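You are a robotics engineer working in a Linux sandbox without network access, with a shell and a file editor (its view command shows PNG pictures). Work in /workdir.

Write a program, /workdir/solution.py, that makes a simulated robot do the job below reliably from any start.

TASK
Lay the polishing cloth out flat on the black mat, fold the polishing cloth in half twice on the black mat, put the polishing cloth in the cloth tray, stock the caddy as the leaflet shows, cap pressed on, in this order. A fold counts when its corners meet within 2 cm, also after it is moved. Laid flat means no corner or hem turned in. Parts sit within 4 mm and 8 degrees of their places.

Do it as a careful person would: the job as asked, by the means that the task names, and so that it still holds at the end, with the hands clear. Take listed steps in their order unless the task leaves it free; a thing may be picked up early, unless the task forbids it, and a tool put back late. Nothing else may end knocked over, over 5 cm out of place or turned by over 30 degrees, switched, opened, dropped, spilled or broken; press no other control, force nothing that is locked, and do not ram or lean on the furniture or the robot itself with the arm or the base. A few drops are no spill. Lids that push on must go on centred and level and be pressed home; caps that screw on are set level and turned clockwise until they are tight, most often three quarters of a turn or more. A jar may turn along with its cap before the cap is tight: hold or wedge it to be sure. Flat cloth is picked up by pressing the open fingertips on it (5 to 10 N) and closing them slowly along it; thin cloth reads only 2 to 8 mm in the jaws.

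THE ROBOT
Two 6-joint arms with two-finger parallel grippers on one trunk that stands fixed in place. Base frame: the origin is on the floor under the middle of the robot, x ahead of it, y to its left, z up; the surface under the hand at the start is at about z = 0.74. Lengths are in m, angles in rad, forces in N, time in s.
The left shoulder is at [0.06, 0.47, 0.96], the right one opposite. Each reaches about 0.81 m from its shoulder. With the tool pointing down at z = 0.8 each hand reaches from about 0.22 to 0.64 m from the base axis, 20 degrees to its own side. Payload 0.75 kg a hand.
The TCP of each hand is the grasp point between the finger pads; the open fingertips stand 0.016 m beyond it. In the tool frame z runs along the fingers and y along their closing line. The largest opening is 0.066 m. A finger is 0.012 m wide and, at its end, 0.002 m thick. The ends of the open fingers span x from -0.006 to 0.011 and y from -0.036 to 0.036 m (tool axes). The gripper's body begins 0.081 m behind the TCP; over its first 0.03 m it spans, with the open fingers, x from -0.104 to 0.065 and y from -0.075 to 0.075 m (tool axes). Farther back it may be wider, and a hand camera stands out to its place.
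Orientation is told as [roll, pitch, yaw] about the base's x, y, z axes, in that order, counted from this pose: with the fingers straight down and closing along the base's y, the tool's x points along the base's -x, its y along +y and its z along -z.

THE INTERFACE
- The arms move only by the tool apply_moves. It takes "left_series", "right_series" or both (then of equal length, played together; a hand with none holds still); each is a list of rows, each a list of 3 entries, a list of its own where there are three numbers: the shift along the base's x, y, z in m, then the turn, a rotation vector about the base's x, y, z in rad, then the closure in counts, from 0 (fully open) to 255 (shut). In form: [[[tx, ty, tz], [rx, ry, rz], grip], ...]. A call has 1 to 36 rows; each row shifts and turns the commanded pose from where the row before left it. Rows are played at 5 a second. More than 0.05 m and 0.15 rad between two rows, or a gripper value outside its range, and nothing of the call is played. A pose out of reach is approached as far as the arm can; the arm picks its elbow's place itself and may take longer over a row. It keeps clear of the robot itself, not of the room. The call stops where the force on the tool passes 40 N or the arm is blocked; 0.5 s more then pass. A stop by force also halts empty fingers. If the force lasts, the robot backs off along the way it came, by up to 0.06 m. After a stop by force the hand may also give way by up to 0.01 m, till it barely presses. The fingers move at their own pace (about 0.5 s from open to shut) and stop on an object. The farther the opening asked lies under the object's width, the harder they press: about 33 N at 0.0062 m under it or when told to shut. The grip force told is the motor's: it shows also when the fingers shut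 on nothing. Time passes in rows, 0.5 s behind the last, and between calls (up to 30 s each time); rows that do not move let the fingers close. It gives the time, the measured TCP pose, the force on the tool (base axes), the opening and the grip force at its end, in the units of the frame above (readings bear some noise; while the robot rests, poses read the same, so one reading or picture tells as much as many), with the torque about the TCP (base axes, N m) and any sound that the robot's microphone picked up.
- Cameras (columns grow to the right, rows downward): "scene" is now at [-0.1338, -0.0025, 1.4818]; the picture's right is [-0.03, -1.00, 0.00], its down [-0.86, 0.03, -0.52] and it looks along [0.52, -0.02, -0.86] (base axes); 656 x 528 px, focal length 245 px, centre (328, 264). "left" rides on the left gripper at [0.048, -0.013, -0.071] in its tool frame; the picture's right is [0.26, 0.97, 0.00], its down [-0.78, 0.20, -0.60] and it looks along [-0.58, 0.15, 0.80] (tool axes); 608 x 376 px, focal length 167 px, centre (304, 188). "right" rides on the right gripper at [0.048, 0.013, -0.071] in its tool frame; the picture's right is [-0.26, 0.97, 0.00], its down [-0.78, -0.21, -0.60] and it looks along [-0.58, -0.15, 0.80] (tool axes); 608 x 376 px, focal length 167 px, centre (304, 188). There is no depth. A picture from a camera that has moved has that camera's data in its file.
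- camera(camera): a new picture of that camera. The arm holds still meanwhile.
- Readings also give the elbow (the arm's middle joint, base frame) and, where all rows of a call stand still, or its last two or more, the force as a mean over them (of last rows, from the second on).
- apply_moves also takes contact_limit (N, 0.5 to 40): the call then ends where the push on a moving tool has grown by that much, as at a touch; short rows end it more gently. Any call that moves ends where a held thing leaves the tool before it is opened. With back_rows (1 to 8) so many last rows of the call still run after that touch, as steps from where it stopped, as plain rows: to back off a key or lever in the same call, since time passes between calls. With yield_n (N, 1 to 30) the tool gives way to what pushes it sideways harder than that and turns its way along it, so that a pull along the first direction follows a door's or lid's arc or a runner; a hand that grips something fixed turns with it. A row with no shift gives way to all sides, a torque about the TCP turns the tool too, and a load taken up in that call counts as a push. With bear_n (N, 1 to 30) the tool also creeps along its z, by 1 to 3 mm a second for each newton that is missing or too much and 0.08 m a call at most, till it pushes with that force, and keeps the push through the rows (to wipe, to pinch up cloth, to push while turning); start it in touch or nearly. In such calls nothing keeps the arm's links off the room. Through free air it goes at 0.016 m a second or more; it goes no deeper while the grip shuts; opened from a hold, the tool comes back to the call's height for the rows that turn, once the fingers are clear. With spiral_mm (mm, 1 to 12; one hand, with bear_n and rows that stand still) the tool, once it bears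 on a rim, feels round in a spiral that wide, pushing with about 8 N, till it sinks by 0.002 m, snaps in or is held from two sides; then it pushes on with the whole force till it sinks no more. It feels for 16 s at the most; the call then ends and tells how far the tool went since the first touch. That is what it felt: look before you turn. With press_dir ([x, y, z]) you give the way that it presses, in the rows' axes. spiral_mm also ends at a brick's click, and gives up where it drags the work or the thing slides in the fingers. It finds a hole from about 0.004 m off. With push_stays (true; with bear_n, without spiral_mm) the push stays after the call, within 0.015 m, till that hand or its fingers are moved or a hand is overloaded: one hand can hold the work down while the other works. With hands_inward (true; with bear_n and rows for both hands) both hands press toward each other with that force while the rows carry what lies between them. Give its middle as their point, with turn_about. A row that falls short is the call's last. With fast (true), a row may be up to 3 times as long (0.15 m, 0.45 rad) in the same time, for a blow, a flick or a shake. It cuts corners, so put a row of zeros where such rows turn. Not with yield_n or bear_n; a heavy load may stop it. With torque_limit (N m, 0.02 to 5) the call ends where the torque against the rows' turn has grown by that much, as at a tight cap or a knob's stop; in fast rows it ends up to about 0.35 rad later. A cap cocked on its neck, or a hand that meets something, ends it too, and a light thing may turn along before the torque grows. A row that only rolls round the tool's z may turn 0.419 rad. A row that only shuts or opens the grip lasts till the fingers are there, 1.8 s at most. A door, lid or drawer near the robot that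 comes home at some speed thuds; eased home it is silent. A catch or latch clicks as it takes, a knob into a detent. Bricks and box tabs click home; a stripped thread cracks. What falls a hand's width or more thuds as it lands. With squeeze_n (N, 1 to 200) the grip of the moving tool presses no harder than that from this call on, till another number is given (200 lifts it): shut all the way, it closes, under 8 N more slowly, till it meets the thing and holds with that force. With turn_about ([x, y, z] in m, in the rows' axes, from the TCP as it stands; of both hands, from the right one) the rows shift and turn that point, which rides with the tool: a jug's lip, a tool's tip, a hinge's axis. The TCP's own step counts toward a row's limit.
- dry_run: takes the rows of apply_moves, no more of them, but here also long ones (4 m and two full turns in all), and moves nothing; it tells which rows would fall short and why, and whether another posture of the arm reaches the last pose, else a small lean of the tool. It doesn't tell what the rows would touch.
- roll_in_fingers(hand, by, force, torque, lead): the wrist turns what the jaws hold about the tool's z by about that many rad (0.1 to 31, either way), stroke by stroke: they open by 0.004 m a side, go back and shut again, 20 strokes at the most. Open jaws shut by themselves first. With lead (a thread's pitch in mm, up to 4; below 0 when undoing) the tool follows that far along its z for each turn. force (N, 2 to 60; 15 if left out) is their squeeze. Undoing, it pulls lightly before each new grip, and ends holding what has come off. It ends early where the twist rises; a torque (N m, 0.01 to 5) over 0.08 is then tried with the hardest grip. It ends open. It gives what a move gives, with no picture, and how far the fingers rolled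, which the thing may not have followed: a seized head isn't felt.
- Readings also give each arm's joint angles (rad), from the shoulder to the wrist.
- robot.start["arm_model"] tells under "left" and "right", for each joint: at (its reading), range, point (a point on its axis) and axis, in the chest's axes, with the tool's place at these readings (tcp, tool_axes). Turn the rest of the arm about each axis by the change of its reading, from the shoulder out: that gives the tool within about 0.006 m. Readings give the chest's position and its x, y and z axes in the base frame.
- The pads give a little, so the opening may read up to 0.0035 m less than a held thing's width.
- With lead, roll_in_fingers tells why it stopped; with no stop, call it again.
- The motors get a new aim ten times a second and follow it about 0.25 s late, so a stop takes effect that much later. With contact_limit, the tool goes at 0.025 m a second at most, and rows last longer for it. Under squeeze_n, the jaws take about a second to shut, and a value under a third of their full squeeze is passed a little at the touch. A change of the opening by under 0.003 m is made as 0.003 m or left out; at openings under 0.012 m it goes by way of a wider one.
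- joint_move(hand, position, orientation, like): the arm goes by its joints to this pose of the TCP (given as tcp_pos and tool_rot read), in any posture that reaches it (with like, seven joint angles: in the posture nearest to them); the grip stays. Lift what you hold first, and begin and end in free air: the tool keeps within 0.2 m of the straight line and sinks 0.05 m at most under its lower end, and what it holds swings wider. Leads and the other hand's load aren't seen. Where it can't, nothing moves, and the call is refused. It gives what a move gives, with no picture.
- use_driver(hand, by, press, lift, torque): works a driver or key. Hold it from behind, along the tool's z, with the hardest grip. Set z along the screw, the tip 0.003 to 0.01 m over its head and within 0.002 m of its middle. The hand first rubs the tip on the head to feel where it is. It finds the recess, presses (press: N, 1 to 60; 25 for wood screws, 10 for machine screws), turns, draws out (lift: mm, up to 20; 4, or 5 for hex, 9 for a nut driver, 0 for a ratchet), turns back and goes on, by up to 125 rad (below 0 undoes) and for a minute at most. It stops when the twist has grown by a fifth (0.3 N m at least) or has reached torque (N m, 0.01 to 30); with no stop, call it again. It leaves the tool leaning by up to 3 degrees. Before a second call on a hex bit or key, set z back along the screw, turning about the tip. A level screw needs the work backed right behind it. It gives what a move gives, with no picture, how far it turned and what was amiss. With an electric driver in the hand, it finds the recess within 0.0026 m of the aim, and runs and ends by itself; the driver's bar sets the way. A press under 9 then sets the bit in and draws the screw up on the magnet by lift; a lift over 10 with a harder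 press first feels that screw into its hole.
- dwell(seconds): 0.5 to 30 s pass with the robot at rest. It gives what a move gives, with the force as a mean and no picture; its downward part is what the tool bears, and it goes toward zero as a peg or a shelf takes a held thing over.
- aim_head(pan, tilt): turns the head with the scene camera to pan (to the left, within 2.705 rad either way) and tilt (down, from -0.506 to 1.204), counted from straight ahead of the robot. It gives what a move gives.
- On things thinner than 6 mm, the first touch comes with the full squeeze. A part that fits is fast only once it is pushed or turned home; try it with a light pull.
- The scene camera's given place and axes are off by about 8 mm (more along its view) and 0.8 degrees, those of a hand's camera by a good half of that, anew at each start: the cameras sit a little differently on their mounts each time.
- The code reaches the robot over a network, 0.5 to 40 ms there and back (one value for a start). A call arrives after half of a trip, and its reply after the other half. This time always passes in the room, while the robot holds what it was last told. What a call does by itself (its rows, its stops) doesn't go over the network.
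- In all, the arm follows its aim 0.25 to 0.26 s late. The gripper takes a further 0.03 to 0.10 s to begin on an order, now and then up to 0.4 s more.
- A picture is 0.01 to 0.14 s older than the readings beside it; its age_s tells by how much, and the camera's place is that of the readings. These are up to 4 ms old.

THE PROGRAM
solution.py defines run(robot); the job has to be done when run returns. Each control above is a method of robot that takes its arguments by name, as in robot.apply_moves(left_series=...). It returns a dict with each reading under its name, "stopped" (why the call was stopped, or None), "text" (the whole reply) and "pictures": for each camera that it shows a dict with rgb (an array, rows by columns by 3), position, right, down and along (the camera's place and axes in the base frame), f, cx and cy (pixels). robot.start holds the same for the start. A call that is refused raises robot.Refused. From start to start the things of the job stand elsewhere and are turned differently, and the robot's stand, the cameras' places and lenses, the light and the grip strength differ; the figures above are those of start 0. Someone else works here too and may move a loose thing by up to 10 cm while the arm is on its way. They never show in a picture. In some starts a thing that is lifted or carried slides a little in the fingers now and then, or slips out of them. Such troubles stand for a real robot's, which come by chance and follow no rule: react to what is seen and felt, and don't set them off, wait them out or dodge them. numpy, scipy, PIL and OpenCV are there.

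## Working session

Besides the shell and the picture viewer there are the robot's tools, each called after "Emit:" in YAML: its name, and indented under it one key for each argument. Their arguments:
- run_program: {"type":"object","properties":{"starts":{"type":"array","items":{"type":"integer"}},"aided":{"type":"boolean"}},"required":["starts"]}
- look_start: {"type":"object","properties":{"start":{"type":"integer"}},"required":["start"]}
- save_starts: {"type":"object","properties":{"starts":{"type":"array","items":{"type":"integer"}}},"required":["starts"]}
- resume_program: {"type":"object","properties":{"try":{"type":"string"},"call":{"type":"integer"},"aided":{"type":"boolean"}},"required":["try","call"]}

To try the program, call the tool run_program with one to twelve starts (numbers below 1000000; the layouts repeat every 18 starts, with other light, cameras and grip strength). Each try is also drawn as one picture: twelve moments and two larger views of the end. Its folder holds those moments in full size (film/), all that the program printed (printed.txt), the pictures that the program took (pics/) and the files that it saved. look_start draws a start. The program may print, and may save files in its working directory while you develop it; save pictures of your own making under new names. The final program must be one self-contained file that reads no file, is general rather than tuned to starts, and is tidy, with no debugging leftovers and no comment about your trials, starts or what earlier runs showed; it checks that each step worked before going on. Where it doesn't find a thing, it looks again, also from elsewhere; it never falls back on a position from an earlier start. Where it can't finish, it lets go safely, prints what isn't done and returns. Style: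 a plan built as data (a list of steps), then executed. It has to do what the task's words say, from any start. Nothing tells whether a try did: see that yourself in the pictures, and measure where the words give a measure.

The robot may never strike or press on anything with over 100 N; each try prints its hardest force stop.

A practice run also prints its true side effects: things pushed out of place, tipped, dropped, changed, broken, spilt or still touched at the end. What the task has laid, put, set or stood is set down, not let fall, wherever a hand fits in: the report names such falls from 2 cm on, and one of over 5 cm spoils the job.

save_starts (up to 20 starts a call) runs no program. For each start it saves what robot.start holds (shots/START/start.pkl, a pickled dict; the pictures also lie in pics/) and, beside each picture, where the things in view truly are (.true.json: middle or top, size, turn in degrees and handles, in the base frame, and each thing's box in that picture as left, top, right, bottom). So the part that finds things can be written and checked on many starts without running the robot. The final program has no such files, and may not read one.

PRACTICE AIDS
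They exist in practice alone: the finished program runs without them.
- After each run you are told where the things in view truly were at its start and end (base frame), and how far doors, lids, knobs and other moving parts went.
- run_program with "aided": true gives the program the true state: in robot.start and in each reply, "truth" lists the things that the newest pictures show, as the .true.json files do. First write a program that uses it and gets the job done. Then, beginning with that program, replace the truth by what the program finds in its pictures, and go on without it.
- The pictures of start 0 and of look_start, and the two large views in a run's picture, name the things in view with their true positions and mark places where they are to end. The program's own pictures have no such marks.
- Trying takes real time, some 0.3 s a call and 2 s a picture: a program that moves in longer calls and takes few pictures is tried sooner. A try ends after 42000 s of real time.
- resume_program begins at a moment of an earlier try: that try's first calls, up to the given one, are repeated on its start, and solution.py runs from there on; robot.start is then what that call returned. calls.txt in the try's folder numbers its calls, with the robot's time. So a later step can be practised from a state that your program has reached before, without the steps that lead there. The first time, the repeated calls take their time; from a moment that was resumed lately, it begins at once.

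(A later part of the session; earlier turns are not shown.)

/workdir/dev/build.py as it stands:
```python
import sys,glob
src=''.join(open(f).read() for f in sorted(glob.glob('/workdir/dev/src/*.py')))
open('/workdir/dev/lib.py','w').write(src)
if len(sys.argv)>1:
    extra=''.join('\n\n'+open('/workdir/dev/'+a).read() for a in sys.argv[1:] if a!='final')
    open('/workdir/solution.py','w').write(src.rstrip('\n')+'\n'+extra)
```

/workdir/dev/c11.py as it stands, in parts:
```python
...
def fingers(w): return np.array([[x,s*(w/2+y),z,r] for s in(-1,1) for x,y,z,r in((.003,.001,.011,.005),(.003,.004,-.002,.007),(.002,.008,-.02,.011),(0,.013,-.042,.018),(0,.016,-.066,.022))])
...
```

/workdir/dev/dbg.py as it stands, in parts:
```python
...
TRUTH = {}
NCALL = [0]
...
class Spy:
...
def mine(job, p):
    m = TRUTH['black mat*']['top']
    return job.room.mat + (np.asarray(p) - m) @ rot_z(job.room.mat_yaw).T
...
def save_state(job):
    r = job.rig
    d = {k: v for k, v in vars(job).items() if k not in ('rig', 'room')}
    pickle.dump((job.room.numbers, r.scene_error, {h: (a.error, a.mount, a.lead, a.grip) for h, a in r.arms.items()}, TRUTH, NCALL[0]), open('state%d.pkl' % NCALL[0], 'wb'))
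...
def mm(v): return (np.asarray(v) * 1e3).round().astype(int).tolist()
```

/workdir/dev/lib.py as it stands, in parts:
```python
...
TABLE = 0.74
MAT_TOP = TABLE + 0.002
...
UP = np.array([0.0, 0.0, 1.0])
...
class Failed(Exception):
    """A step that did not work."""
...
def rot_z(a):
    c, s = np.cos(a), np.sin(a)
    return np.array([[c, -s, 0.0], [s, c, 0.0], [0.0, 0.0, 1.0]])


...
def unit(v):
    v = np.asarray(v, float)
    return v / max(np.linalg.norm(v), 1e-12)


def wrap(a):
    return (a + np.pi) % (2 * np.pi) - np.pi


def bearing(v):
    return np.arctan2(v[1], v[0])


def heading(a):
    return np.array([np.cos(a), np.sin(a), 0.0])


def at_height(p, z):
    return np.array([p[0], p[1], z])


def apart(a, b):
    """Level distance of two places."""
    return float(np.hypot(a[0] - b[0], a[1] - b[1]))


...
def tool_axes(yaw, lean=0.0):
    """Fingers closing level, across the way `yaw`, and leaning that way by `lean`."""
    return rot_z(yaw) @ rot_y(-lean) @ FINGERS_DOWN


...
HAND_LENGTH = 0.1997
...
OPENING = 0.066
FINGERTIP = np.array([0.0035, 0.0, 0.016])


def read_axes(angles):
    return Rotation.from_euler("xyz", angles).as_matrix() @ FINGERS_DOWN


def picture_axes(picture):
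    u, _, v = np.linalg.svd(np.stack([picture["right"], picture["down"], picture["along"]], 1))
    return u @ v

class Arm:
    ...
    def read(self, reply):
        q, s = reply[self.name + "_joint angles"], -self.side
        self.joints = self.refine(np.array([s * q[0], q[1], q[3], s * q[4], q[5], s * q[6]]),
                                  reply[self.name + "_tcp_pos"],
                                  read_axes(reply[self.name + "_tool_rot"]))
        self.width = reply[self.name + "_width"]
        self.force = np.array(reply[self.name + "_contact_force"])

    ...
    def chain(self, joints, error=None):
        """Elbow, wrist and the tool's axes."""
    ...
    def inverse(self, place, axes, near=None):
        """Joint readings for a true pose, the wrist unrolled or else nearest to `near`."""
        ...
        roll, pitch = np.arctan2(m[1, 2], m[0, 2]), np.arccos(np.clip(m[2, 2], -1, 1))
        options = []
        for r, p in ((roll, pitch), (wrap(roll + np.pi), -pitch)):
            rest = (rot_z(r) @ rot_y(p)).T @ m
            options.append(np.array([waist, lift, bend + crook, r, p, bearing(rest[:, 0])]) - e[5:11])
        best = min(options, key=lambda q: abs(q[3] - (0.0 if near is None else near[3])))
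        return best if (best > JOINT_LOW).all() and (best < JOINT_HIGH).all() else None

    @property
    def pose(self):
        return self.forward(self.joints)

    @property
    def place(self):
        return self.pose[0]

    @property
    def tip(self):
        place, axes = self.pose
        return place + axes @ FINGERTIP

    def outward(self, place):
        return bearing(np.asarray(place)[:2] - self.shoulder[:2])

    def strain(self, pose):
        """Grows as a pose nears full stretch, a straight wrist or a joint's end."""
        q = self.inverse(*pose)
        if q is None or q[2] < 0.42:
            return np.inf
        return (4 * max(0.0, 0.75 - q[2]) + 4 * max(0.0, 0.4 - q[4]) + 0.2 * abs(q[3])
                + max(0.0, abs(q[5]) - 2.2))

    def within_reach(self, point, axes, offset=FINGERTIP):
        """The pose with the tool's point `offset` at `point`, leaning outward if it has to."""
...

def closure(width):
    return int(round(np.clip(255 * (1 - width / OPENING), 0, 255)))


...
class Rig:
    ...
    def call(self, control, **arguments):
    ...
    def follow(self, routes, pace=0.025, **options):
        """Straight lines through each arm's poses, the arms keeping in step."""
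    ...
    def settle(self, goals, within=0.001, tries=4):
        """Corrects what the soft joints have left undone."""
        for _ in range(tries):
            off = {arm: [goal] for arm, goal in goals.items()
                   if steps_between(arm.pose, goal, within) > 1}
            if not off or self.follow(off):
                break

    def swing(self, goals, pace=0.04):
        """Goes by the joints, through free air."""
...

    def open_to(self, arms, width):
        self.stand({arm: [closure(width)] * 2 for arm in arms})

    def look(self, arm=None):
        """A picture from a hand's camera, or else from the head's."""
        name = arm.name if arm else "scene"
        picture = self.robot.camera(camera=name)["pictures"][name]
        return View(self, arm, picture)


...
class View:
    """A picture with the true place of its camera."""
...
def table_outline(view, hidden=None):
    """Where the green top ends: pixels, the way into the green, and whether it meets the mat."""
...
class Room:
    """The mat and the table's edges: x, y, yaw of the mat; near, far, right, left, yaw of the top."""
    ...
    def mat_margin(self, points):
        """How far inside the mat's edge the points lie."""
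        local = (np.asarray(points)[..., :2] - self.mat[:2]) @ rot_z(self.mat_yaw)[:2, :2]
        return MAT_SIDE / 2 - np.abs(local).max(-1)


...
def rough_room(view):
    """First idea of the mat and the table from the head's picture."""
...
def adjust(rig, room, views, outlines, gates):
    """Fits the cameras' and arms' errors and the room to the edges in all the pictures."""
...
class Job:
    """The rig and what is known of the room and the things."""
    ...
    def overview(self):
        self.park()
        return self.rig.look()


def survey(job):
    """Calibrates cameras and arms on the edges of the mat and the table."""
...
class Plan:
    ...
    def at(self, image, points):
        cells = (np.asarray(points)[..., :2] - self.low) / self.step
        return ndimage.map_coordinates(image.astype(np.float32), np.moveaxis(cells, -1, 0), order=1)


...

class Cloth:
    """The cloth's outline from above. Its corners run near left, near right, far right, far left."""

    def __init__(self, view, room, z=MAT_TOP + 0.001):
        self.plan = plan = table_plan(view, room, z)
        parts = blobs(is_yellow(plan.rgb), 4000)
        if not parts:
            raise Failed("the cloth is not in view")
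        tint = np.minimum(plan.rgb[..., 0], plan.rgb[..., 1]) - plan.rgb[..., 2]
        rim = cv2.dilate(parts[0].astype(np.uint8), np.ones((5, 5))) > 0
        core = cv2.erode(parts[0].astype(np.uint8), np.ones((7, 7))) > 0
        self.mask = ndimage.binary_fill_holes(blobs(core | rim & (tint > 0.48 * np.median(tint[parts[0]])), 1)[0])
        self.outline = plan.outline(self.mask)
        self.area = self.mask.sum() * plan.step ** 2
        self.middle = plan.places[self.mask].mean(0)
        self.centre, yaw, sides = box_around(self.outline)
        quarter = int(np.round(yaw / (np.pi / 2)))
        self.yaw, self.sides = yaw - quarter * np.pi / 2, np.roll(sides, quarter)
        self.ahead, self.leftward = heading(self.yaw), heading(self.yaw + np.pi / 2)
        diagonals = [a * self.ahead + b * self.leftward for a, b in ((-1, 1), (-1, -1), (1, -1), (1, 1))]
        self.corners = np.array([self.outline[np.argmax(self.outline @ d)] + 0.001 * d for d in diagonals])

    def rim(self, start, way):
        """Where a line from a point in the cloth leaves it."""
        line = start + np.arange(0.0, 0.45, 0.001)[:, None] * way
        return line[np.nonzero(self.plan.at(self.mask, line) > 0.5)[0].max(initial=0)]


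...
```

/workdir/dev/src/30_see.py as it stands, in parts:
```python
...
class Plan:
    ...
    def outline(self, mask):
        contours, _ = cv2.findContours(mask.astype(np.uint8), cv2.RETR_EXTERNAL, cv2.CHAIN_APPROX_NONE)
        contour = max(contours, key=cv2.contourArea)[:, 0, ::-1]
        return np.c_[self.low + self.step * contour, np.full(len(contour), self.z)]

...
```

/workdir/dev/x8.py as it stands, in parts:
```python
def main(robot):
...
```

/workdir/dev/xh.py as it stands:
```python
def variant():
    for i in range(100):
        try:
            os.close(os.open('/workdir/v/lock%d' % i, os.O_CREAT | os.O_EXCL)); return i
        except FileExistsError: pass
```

View /workdir/v/a.png

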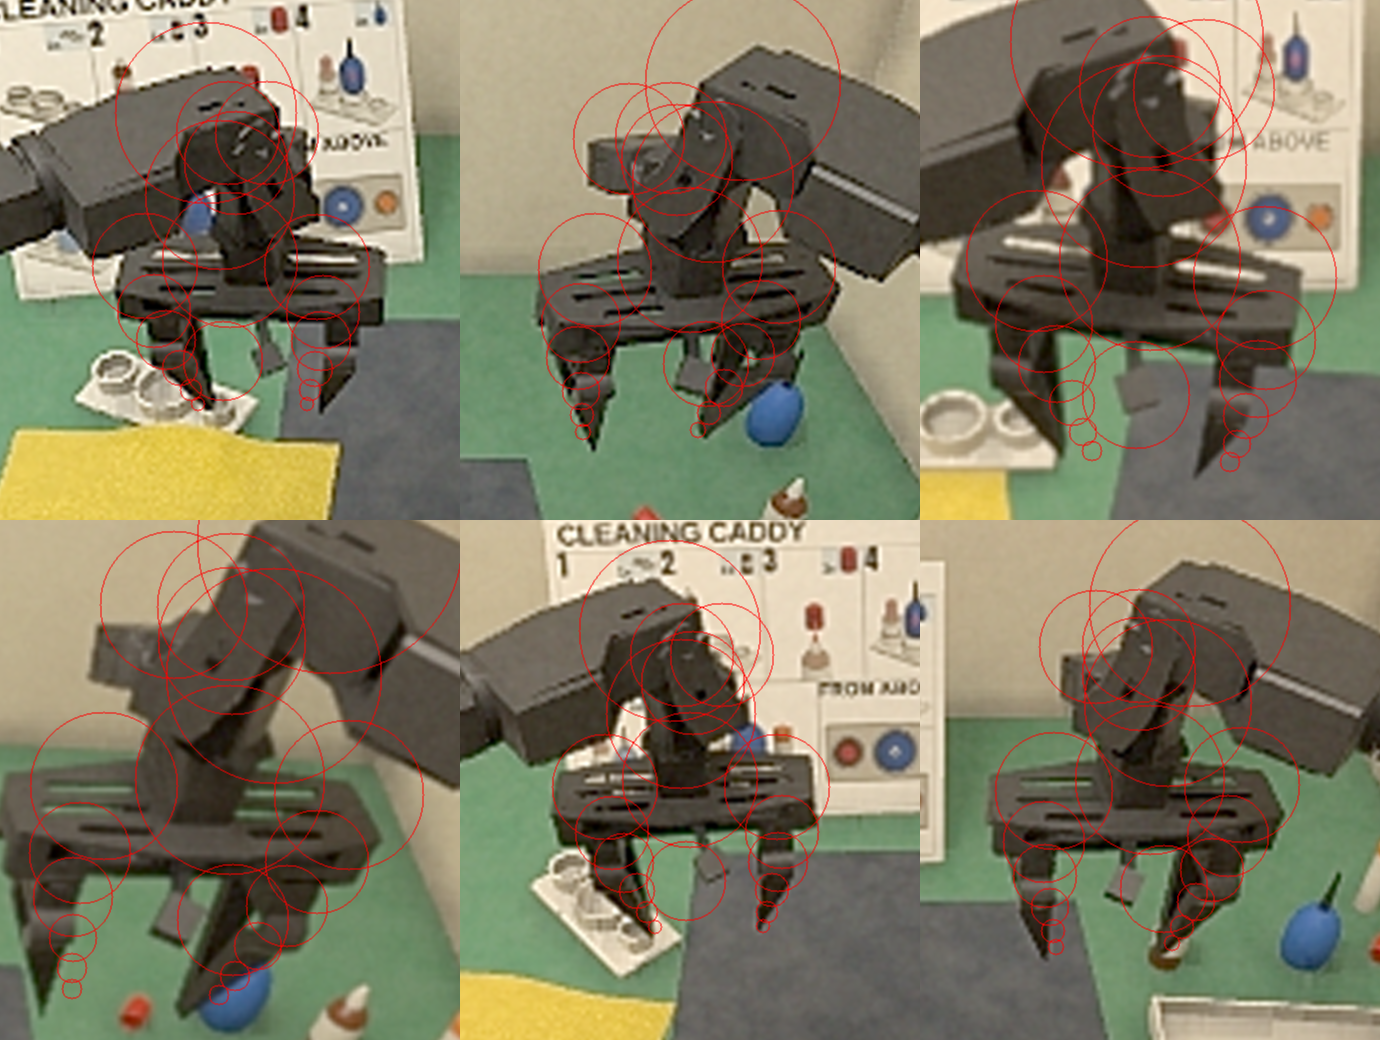

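```bash
cd /workdir
python3 - <<'E'
p='/workdir/dev/src/10_arm.py';s=open(p).read()
s=s.replace('''FINGERTIP = np.array([0.0035, 0.0, 0.016])
''','''FINGERTIP = np.array([0.0035, 0.0, 0.016])
# The hand as balls in the tool's frame: x, y, z, radius. A finger's y counts from its pad.
FINGER_BALLS = np.array([[0.003, 0.001, 0.011, 0.005], [0.003, 0.004, -0.002, 0.007],
                         [0.002, 0.008, -0.020, 0.011], [0.0, 0.013, -0.042, 0.018],
                         [0.0, 0.016, -0.066, 0.022]])
HAND_BALLS = np.array([[0.0, 0.048, -0.100, 0.030], [0.0, -0.048, -0.100, 0.030],
                       [0.0, 0.0, -0.105, 0.038], [0.052, 0.0, -0.078, 0.022],
                       [-0.050, 0.0, -0.135, 0.030], [-0.095, 0.012, -0.125, 0.032],
                       [-0.095, -0.012, -0.125, 0.032], [0.0, 0.0, -0.150, 0.040]])
''')
s=s.replace('''    def outward(self, place):''','''    def balls(self, joints, width):
        """Middles and radii of balls that fill the fingers, the hand and the forearm."""
        elbow, wrist, axes = self.chain(joints)
        finger = FINGER_BALLS + [0.0, width / 2, 0.0, 0.0]
        hand = np.r_[finger, finger * [1, -1, 1, 1], HAND_BALLS]
        middles = wrist + (hand[:, :3] + [0.0, 0.0, HAND_LENGTH]) @ axes.T
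        return np.r_[middles, np.linspace(wrist, elbow, 6)], np.r_[hand[:, 3], [0.05] * 6]

    def outward(self, place):''')
s=s.replace('''def closure(width):''','''def gap_between(a, b):
    """The least gap of two sets of balls."""
    return float((np.linalg.norm(a[0][:, None] - b[0], axis=2) - a[1][:, None] - b[1]).min())


def closure(width):''')
s=s.replace('''    def open_to(self, arms, width):''','''    def nudge(self, shifts, closures=None, rows=2):
        """Shifts the commanded poses, whatever the hands touch, while the fingers go to `closures`."""
        series = {}
        for arm, shift in shifts.items():
            last = arm.grip if closures is None else closures
            grips, arm.grip = np.linspace(arm.grip, last, rows + 1)[1:], last
            series[arm.name + "_series"] = [[(shift / rows).tolist(), [0, 0, 0], int(g)] for g in grips]
        return self.call("apply_moves", **series)["stopped"]

    def open_to(self, arms, width):''')
open(p,'w').write(s)
p='/workdir/dev/src/30_see.py';s=open(p).read()
s=s.replace('''    def rim(self, start, way):''','''    def tips(self):
        """Points of the outline that look like a corner of the hem."""
        smooth = ndimage.gaussian_filter1d(self.outline, 1.5, axis=0, mode="wrap")
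        run = np.r_[0.0, np.cumsum(np.linalg.norm(np.diff(smooth, axis=0), axis=1))]
        ring = np.stack([np.interp(np.arange(0.0, run[-1], 0.001), run, c) for c in smooth.T], 1)
        back, on = np.roll(ring, 24, 0) - ring, np.roll(ring, -24, 0) - ring
        sense = np.sign(np.cross(ring, np.roll(ring, -1, 0))[:, 2].sum())
        angles = np.arctan2(sense * np.cross(on, back)[:, 2], (on * back).sum(1)) % (2 * np.pi)
        tips = []
        for k in np.nonzero((angles == ndimage.minimum_filter1d(angles, 41, mode="wrap")) & (angles < 2.25))[0]:
            legs = [ring[(k + side * np.arange(7, 38)) % len(ring)] for side in (-1, 1)]
            ways = [unit(leg[-8:].mean(0) - leg[:8].mean(0)) for leg in legs]
            bent = sum(np.std(np.cross(leg, way)[:, 2]) for leg, way in zip(legs, ways))
            doubt = abs(np.arccos(np.clip(ways[0] @ ways[1], -1, 1)) - np.pi / 2) / 0.35 + bent / 0.002
            tips.append(Tip(ring[k] - 0.002 * unit(ways[0] + ways[1]), ways, doubt))
        return tips

    def free_mat(self, room):
        """For each place of the plan, how far it is from the mat's edge and from other things."""
        plan = self.plan
        inside = room.mat_margin(plan.places) > 0
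        bare = inside & ~ndimage.binary_dilation(self.mask, iterations=5)
        bright = plan.rgb.max(-1)
        things = ndimage.binary_opening(bare & (bright > 1.9 * np.percentile(bright[bare], 30)), iterations=3)
        return ndimage.distance_transform_edt(inside & ~things) * plan.step

    def rim(self, start, way):''')
s=s.replace('''class Cloth:
''','''@dataclass
class Tip:
    """A corner of the cloth's outline, the ways of its two edges, and how unlike a hem's corner it is."""
    place: np.ndarray
    ways: list
    doubt: float


class Cloth:
''')
open(p,'w').write(s)
E
cat > dev/src/40_cloth.py <<'E'
# ---------------------------------------------------------------- handling the cloth

CLOTH_SIDE = 0.30
CLOTH_IN_JAWS = 0.0009
PINCH_OPENING = 0.048
PINCH_PRESS = 0.009
DRAG_REACH = 0.69


@dataclass
class Hold:
    """A pinch: its place, the tool's yaw and lean, and what it costs the arm."""
    arm: Arm
    point: np.ndarray
    yaw: float
    lean: float
    cost: float = 0.0

    def pose(self, height=0.0):
        axes = tool_axes(self.yaw, self.lean)
        return self.point + height * UP - axes @ FINGERTIP, axes

    def balls(self):
        return self.arm.balls(self.arm.inverse(*self.pose()), PINCH_OPENING)


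def surface_under(room, point):
    return at_height(point, MAT_TOP if room.mat_margin(point) > -0.02 else TABLE)


def holds_at(arm, point, across, twist=0.0):
    """The ways to pinch at a point with the jaws closing about along `across`, best first."""
    holds = []
    for side, off, lean in itertools.product((-1, 1), np.unique([-twist, -twist / 2, 0.0, twist / 2, twist]),
                                             np.arange(-0.7, 0.75, 0.1)):
        hold = Hold(arm, point, bearing(across) + side * np.pi / 2 + off, lean)
        hold.cost = (max(arm.strain(hold.pose(h)) for h in (0.0, 0.03)) + 2 * abs(lean) + 2 * abs(off)
                     + 0.1 * abs(wrap(hold.yaw - arm.outward(point))))
        if np.isfinite(hold.cost):
            holds.append(hold)
    return sorted(holds, key=lambda hold: hold.cost)


def hold_pair(lefts, rights):
    """The best two pinches that keep the hands apart, with their cost."""
    shapes = {id(hold): hold.balls() for hold in lefts[:40] + rights[:40]}
    for pair in sorted(itertools.product(lefts[:40], rights[:40]), key=lambda p: p[0].cost + p[1].cost):
        if gap_between(*(shapes[id(hold)] for hold in pair)) > 0.02:
            return list(pair), pair[0].cost + pair[1].cost
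    return None, np.inf


def pinch(rig, holds, opening=PINCH_OPENING):
    """Presses the open fingertips on the cloth and gathers it between them."""
    for attempt in range(3):
        empty = [hold for hold in holds if attempt == 0 or hold.arm.width < CLOTH_IN_JAWS]
        for hold in empty:
            hold.arm.grip = closure(opening + 0.006 * attempt)
        if attempt == 0:
            rig.swing({h.arm: h.arm.within_reach(h.point + 0.09 * UP, h.pose()[1]) for h in holds})
        else:
            rig.follow({h.arm: [h.pose(0.025)] for h in empty}, 0.008)
        low = {hold.arm: hold.pose(0.008) for hold in empty}
        rig.follow({arm: [pose] for arm, pose in low.items()}, 0.018)
        rig.settle(low, 0.001, 3)
        press = (0.006 + PINCH_PRESS + 0.003 * attempt) * UP
        rig.nudge({arm: -press for arm in low}, rows=3)
        rig.nudge({arm: 0 * UP for arm in low}, 255, rows=7)
        rig.nudge({arm: press for arm in low}, rows=3)
        note('pinch', [(h.arm.name[0], round(h.arm.width, 4), mm(h.arm.tip - h.point), round(h.lean, 1)) for h in empty])
        if all(hold.arm.width > CLOTH_IN_JAWS for hold in holds):
            return
    rig.open_to([hold.arm for hold in holds], opening)
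    raise Failed("the fingers did not pick the cloth up")


def carry(rig, routes, pace=0.018):
    """Takes the fingertips through their places and yaws; the cloth must stay in the jaws."""
    stopped = rig.follow({arm: [arm.within_reach(p, axes) for p, axes in route]
                          for arm, route in routes.items()}, pace)
    if stopped or any(arm.width < CLOTH_IN_JAWS / 2 for arm in routes):
        raise Failed("the cloth was lost on the way")


def spread(rig, outward):
    """Lets go with the fingertips on the mat, so that they smooth the pinch out."""
    rig.nudge({arm: (MAT_TOP - 0.002 - arm.tip[2]) * UP for arm in outward}, rows=2)
    rig.nudge({arm: way * PINCH_OPENING / 2 for arm, way in outward.items()}, closure(PINCH_OPENING), rows=5)
    rig.nudge({arm: 0.012 * UP for arm in outward})


def hang_and_lay(rig, ends, way, length):
    """Lifts the cloth till it hangs free, then draws it down along `way`; `ends` gives each
    hand's last fingertip place and axes."""
    top = MAT_TOP + length + 0.03
    starts = {arm: end - (length + 0.025) * way for arm, (end, _) in ends.items()}
    carry(rig, {arm: [(at_height(arm.tip, MAT_TOP + min(0.08, length)), arm.pose[1]),
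                      (at_height(starts[arm], top), axes)] for arm, (_, axes) in ends.items()})
    rig.call("dwell", seconds=0.5); rig.look()
    carry(rig, {arm: [(at_height(starts[arm], top - 0.02), axes), (end - 0.015 * way + 0.004 * UP, axes),
                      (end, axes)] for arm, (end, axes) in ends.items()}, 0.015)


def best_place(cloth, room, yaw):
    """Where on the mat the open cloth has most room."""
    free = cloth.free_mat(room)
    side = np.linspace(-1, 1, 31)
    border = np.r_[[(a, b, 0) for a in side for b in (-1, 1)], [(a, b, 0) for a in (-1, 1) for b in side]]
    border = border @ rot_z(yaw).T * CLOTH_SIDE / 2
    steps = np.arange(-0.06, 0.061, 0.005)
    places = room.mat + np.array([(x, y, 0.0) for x in steps for y in steps])
    clear = cloth.plan.at(free, places[:, None] + border).min(1)
    liked = room.mat + [-0.015, 0.01, 0.0]
    return places[np.argmax(np.minimum(clear, 0.03) - 0.1 * np.linalg.norm(places - liked, axis=1))]


def drag(job, cloth, goal):
    """Draws the cloth toward `goal` by its leading edge, as far as one hand reaches."""
    rig = job.rig
    way = at_height(goal - cloth.middle, 0.0)
    normal = max((cloth.ahead, -cloth.ahead, cloth.leftward, -cloth.leftward), key=lambda n: n @ way)
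    edge = np.cross(UP, normal)
    aside = np.clip(0.13 * (way @ edge) / (way @ normal), -0.08, 0.08)
    point = surface_under(job.room, cloth.rim(cloth.middle + aside * edge, normal) - 0.02 * normal)
    options = []
    for arm in rig.arms.values():
        shares = [s for s in np.linspace(0, 1, 41) if apart(point + s * way, arm.shoulder) < DRAG_REACH]
        for hold in holds_at(arm, point, edge, 0.3)[:1] if shares else ():
            options.append((max(shares) - 0.05 * hold.cost, max(shares), hold))
    if not options:
        raise Failed("the cloth is out of reach")
    _, share, hold = max(options, key=lambda option: option[0])
    pinch(rig, [hold], 0.045)
    axes = tool_axes(hold.yaw)
    carry(rig, {hold.arm: [(at_height(point + s * way, MAT_TOP + 0.01), axes)
                           for s in np.linspace(0, share, 4)[1:]]}, 0.02)
    spread(rig, {hold.arm: 0 * UP})


def corner_holds(job, cloth):
    """Pinches at the two points most likely to be neighbouring corners of the hem."""
    best, least = None, np.inf
    for tips in itertools.permutations(cloth.tips(), 2):
        line = tips[0].place - tips[1].place
        doubt, choices = tips[0].doubt + tips[1].doubt, []
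        for tip, arm, toward in zip(tips, job.rig.arms.values(), (-unit(line), unit(line))):
            along, other = sorted(tip.ways, key=lambda way: -way @ toward)
            doubt += (np.arccos(np.clip(along @ toward, -1, 1)) / 0.4) ** 2
            point = surface_under(job.room, tip.place + 0.027 * along + 0.013 * other)
            choices.append((arm, point, along))
        if not 0.1 < np.linalg.norm(line) < 0.33 or doubt >= least:
            continue
        if any(point[0] < job.room.near + 0.03 for _, point, _ in choices):
            continue
        pair, cost = hold_pair(*(holds_at(*choice, 0.4) for choice in choices))
        cost = doubt + 0.4 * cost + 0.3 * abs(wrap(bearing(line) - np.pi / 2))
        if cost < least:
            best, least = pair, cost
    return best


def shake_out(job, cloth, holds):
    """Hangs the cloth from two corners and lays it on the mat."""
    rig = job.rig
    place, yaw = best_place(cloth, job.room, job.room.mat_yaw), job.room.mat_yaw
    ahead, leftward = heading(yaw), heading(yaw + np.pi / 2)
    pinch(rig, holds)
    turned = wrap(yaw + np.pi / 2 - bearing(holds[0].point - holds[1].point))
    ends = {}
    for hold in holds:
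        end = place + (CLOTH_SIDE / 2 - 0.013) * ahead + hold.arm.side * SPAN[0] / 2 * leftward + 0.01 * UP
        facing = np.round(wrap(hold.yaw + turned - yaw) / np.pi) * np.pi
        ends[hold.arm] = end, tool_axes(yaw + facing)
    hang_and_lay(rig, ends, ahead, CLOTH_SIDE - 0.013)
    spread(rig, {arm: arm.side * leftward for arm in ends})
SPAN = [0.205]
E
cat >> dev/dbg.py <<'E'
def note(*a): print(' ', *a)
E
python3 dev/build.py; cat > dev/c12.py <<'E'
import sys,pickle,glob,json,time;sys.path.insert(0,'/workdir/dev')
from lib import *
np.set_printoptions(precision=3,suppress=True,linewidth=170)
def load(run,pic,state):
    st=pickle.load(open('/workdir/shots/0/start.pkl','rb'))
    class R: start=st
    job=Job(R)
    room,se,arms,tr,_=pickle.load(open(state,'rb'));job.room=Room(room);job.rig.scene_error=se
    for h,a in job.rig.arms.items(): a.error,a.mount,a.lead,a.grip=arms[h]
    p=json.load(open(f'/workdir/runs/{run}/pics/{pic}.json'));p['rgb']=cv2.imread(f'/workdir/runs/{run}/pics/{pic}.png')[...,::-1].copy()
    return job,View(job.rig,job.rig.arms.get(pic.split('_')[1]),p),tr
if __name__=='__main__':
  out=[]
  for run,pic,stt in (('008_start77','067_scene','state56'),('009_start5','070_scene','state46'),('009_start1','069_scene','state45'),('004_start20',None,None)):
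    if pic: job,v,_=load(run,pic,f'/workdir/runs/{run}/{stt}.pkl')
    else:
        job,_,_=load('009_start1','069_scene','/workdir/runs/009_start1/state45.pkl');job.rig.scene_error*=0
        f=sorted(glob.glob(f'/workdir/runs/{run}/pics/*scene.json'))[2];p=json.load(open(f));p['rgb']=cv2.imread(f[:-4]+'png')[...,::-1].copy();v=View(job.rig,None,p)
        job.room,_=adjust(job.rig,rough_room(v),[v],[table_outline(v)],(10,6,4))
    t=time.time();cl=Cloth(v,job.room);im=cl.plan.rgb.clip(0,255).astype(np.uint8).copy()
    px=lambda p:tuple(((p[:2]-cl.plan.low)/cl.plan.step)[::-1].astype(int).tolist())
    for tp in cl.tips(): cv2.circle(im,px(tp.place),4,(255,0,0),1);print(tp.place[:2],round(tp.doubt,1),end='; ')
    H=corner_holds(job,cl);bp=best_place(cl,job.room,0);print('\n',[(h.arm.name,h.point,round(h.yaw,2),round(h.lean,2)) for h in H or []],bp,time.time()-t)
    for h in H or []: d=heading(h.yaw+np.pi/2)*.024;cv2.line(im,px(h.point-d),px(h.point+d),(0,0,255),2)
    cv2.rectangle(im,px(bp-.15),px(bp+.15),(0,255,255),1)
    out.append(cv2.resize(im[::-1,::-1][150:,:1000],(800,400)))
  cv2.imwrite('/workdir/v/a.png',np.vstack([np.hstack(out[:2]),np.hstack(out[2:])])[...,::-1])
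E
python3 dev/c12.py
```

```text
[ 0.282 -0.127] 1.9; [ 0.572 -0.177] 0.4; [0.557 0.122] 0.6; [0.252 0.115] 1.0; 
 [('left', array([0.545, 0.093, 0.742]), np.float64(0.04), np.float64(0.2)), ('right', array([ 0.557, -0.151,  0.742]), np.float64(0.06), np.float64(0.1))] [ 0.441 -0.036  0.742] 0.41132497787475586
[ 0.283 -0.06 ] 0.9; [ 0.303 -0.177] 0.4; [ 0.358 -0.204] 1.7; [ 0.458 -0.183] 2.8; [ 0.514 -0.135] 0.4; [0.315 0.065] 0.9; 
 [('left', array([0.321, 0.033, 0.742]), np.float64(-0.22), np.float64(-0.0)), ('right', array([ 0.319, -0.151,  0.742]), np.float64(-0.11), np.float64(-0.0))] [ 0.441 -0.037  0.742] 0.7963573932647705
[ 0.343 -0.234] 3.1; [ 0.459 -0.184] 2.2; [ 0.484 -0.138] 0.5; [0.416 0.008] 1.7; [0.276 0.023] 1.0; 
 [('left', array([ 0.414, -0.015,  0.742]), np.float64(0.42), np.float64(0.6)), ('right', array([ 0.458, -0.121,  0.742]), np.float64(0.36), np.float64(-0.2))] [ 0.442 -0.042  0.742] 0.7543261051177979
[0.257 0.327] 1.0; [0.278 0.207] 0.6; [0.426 0.204] 2.2; [0.437 0.204] 1.7; [0.466 0.212] 2.2; [0.475 0.313] 0.7; [0.458 0.378] 0.6; [0.387 0.398] 2.4; [0.312 0.401] 1.4; 
 [] [ 0.442 -0.075  0.742] 1.9480533599853516
```

View /workdir/v/a.png

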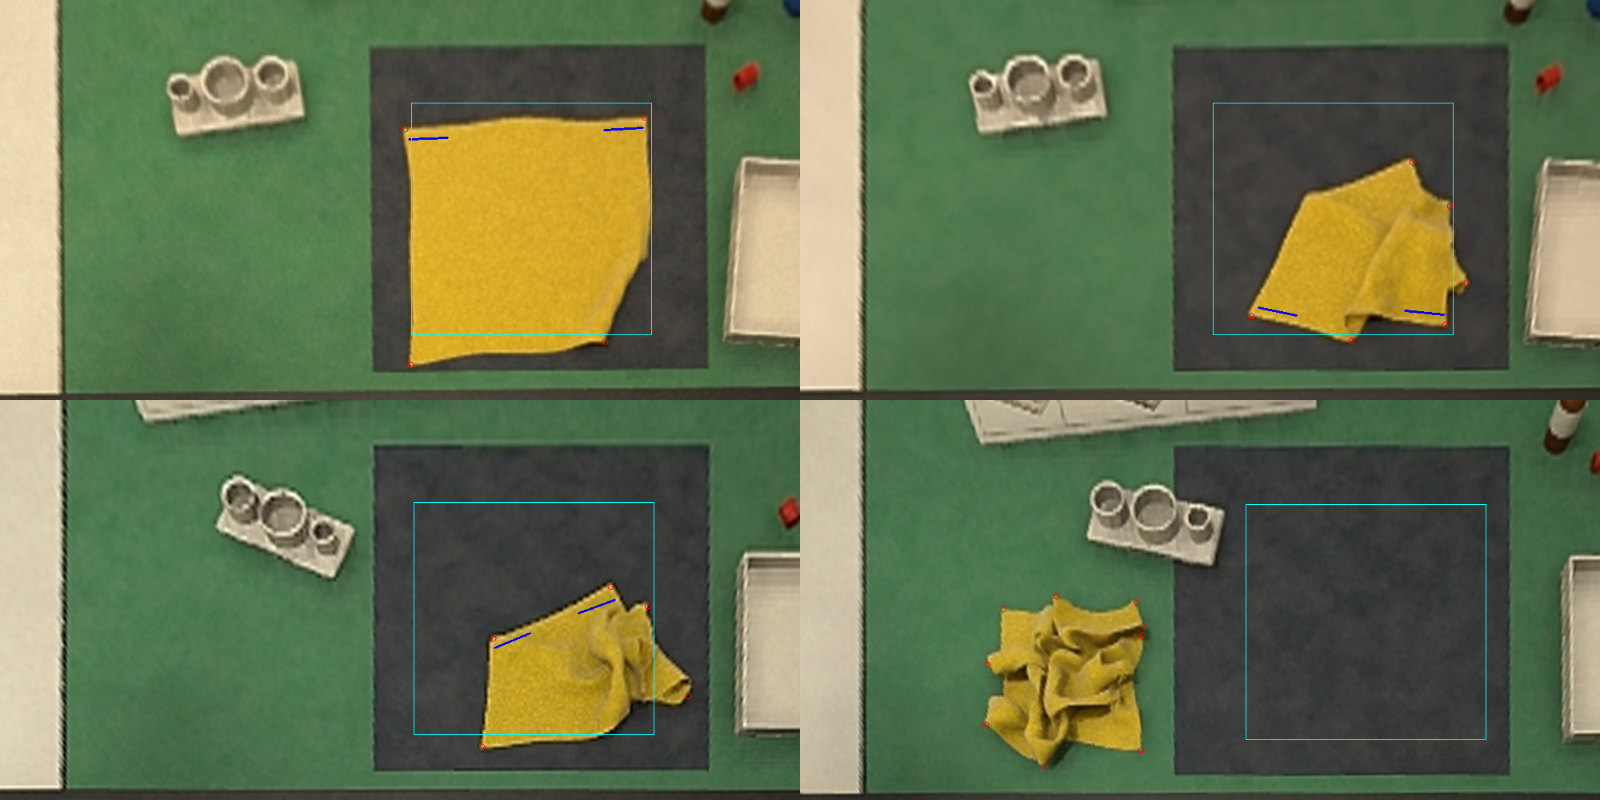

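```bash
cd /workdir; python3 - <<'E'
p='/workdir/dev/src/30_see.py';s=open(p).read()
s=s.replace('''    def tips(self):''','''    @property
    def is_flat(self):
        """All four corners are out, and no hem is turned in."""
        edges = np.roll(self.corners, -1, 0) - self.corners
        lengths = np.linalg.norm(edges, axis=1)
        inside = np.abs(np.cross(self.outline[:, None] - self.corners, edges)[..., 2] / lengths).min(1)
        square = [tip.place for tip in self.tips() if tip.doubt < 1.6]
        return (lengths.min() > 0.278 and self.area > 0.0855 and inside.max() < 0.016
                and all(any(apart(corner, place) < 0.01 for place in square) for corner in self.corners))

    def tips(self):''')
open(p,'w').write(s)
E
cat >> dev/src/40_cloth.py <<'E'


def trail_out(job, cloth, attempt):
    """Hangs the cloth from one corner and lays it down, to bring other corners out."""
    tips = sorted(cloth.tips(), key=lambda tip: tip.doubt)
    for tip in np.roll(tips, -(attempt % 2)):
        diagonal = unit(tip.ways[0] + tip.ways[1])
        point = surface_under(job.room, tip.place + 0.03 * diagonal)
        holds = [hold for arm in job.rig.arms.values() for hold in holds_at(arm, point, diagonal, 0.6)]
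        if holds and point[0] > job.room.near + 0.03:
            hold = min(holds, key=lambda hold: hold.cost)
            pinch(job.rig, [hold])
            end = job.room.mat + [0.13, hold.arm.side * 0.1, 0.012]
            hang_and_lay(job.rig, {hold.arm: (end, tool_axes(hold.yaw))}, unit([1.0, hold.arm.side * 0.5, 0.0]), 0.36)
            job.rig.open_to([hold.arm], PINCH_OPENING)
            return
    raise Failed("no corner of the cloth is within reach")


def lay_flat(job):
    for attempt in range(MAXTRY[0]):
        cloth = Cloth(job.overview(), job.room)
        goal = best_place(cloth, job.room, cloth.yaw if cloth.is_flat else job.room.mat_yaw)
        on_mat = cloth.plan.at(cloth.free_mat(job.room), cloth.outline).min() > 0.006
        report(job, cloth, on_mat)
        if cloth.is_flat and on_mat:
            return cloth
        try:
            if cloth.is_flat or apart(cloth.middle, goal) > 0.16:
                drag(job, cloth, goal)
            elif holds := corner_holds(job, cloth):
                shake_out(job, cloth, holds)
            else:
                trail_out(job, cloth, attempt)
        except Failed as trouble:
            print("Laying the cloth out again:", trouble)
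            let_cloth_go(job)
    raise Failed("the cloth does not lie flat")
MAXTRY = [5]


def let_cloth_go(job):
    """Lowers whatever cloth is in the jaws to the mat, and opens them."""
    rig = job.rig
    holding = [arm for arm in rig.arms.values() if arm.grip == 255 and arm.width > CLOTH_IN_JAWS / 2]
    if holding:
        rig.follow({arm: [arm.within_reach(at_height(arm.tip + [0.05, 0, 0], MAT_TOP + 0.025), arm.pose[1])]
                    for arm in holding}, 0.02)
    rig.open_to(rig.arms.values(), PINCH_OPENING)


def fold_once(job, cloth):
    """Both hands take the cloth's middle line up and lay the hanging halves down on each other."""
    rig, room = job.rig, job.room
    near_left, near_right, far_right, far_left = cloth.corners
    sides = (near_left + far_left) / 2, (near_right + far_right) / 2
    line = unit(sides[0] - sides[1])
    holds = [Hold(arm, at_height(cloth.rim(side - 0.03 * arm.side * line, arm.side * line), MAT_TOP)
                  - 0.022 * arm.side * line, bearing(-arm.side * line), 0.35)
             for arm, side in zip(rig.arms.values(), sides)]
    pinch(rig, holds)
    ahead, leftward = heading(room.mat_yaw), heading(room.mat_yaw + np.pi / 2)
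    middle = best_place(cloth, room, room.mat_yaw) + 0.04 * ahead + 0.012 * UP
    span = apart(holds[0].point, holds[1].point)
    ends = {arm: (middle + arm.side * span / 2 * leftward, tool_axes(bearing(-arm.side * leftward), 0.35))
            for arm in rig.arms.values()}
    hang_and_lay(rig, ends, ahead, CLOTH_SIDE / 2 - PINCH_OPENING / 2)
    rig.open_to(ends, 0.03)
E
cat > dev/x9.py <<'E'
def gaps(job, tag, pairs):
    t = TRUTH['polishing cloth']; c = mine(job, t['own_corners'])
    print(tag, NCALL[0], t['lies_open'], t['top_z'], [mm(c[i] - c[j]) for i, j in pairs])
    return c
def near_pairs(job, lim=0.1):
    c = np.array(TRUTH['polishing cloth']['own_corners'])
    return [(i, j) for i in range(4) for j in range(i) if np.linalg.norm(c[i] - c[j]) < lim]
def report(job, cl, on_mat):
    t = TRUTH['polishing cloth']; c = mine(job, t['own_corners'])
    print('look', NCALL[0], 'flat' if cl.is_flat else 'no', int(on_mat), 'open', t['lies_open'], t['top_z'], 'edges', mm(np.linalg.norm(c - np.roll(c, 1, 0), axis=1)), '%.4f' % cl.area)
    save_state(job)
def main(robot):
    V = variant(); print('variant', V)
    job = Job(Spy(robot)); rig = job.rig; L, R = rig.left, rig.right
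    survey(job)
    cl = lay_flat(job)
    fold_once(job, cl)
    cl = Cloth(job.overview(), job.room); gaps(job, 'fold1', near_pairs(job)); print('  ', mm(cl.sides), round(cl.yaw, 2)); save_state(job)
    p = at_height(cl.centre, MAT_TOP + .001) + [-.02, 0.02, -.045][V % 3] * cl.ahead
    pinch(rig, [Hold(R, p, cl.yaw, 0)], 0.06)
    hang_and_lay(rig, {R: (np.array([p[0], job.room.mat[1] - .1, MAT_TOP + .016]), tool_axes(0))}, -np.eye(3)[1], 0.12)
    rig.open_to([R], .03)
    cl = Cloth(job.overview(), job.room); gaps(job, 'fold2', near_pairs(job)); print('  ', mm(cl.sides)); save_state(job)
E
python3 dev/build.py dbg.py xh.py x9.py; rm -f v/lock*
```

```text
(no output)
```

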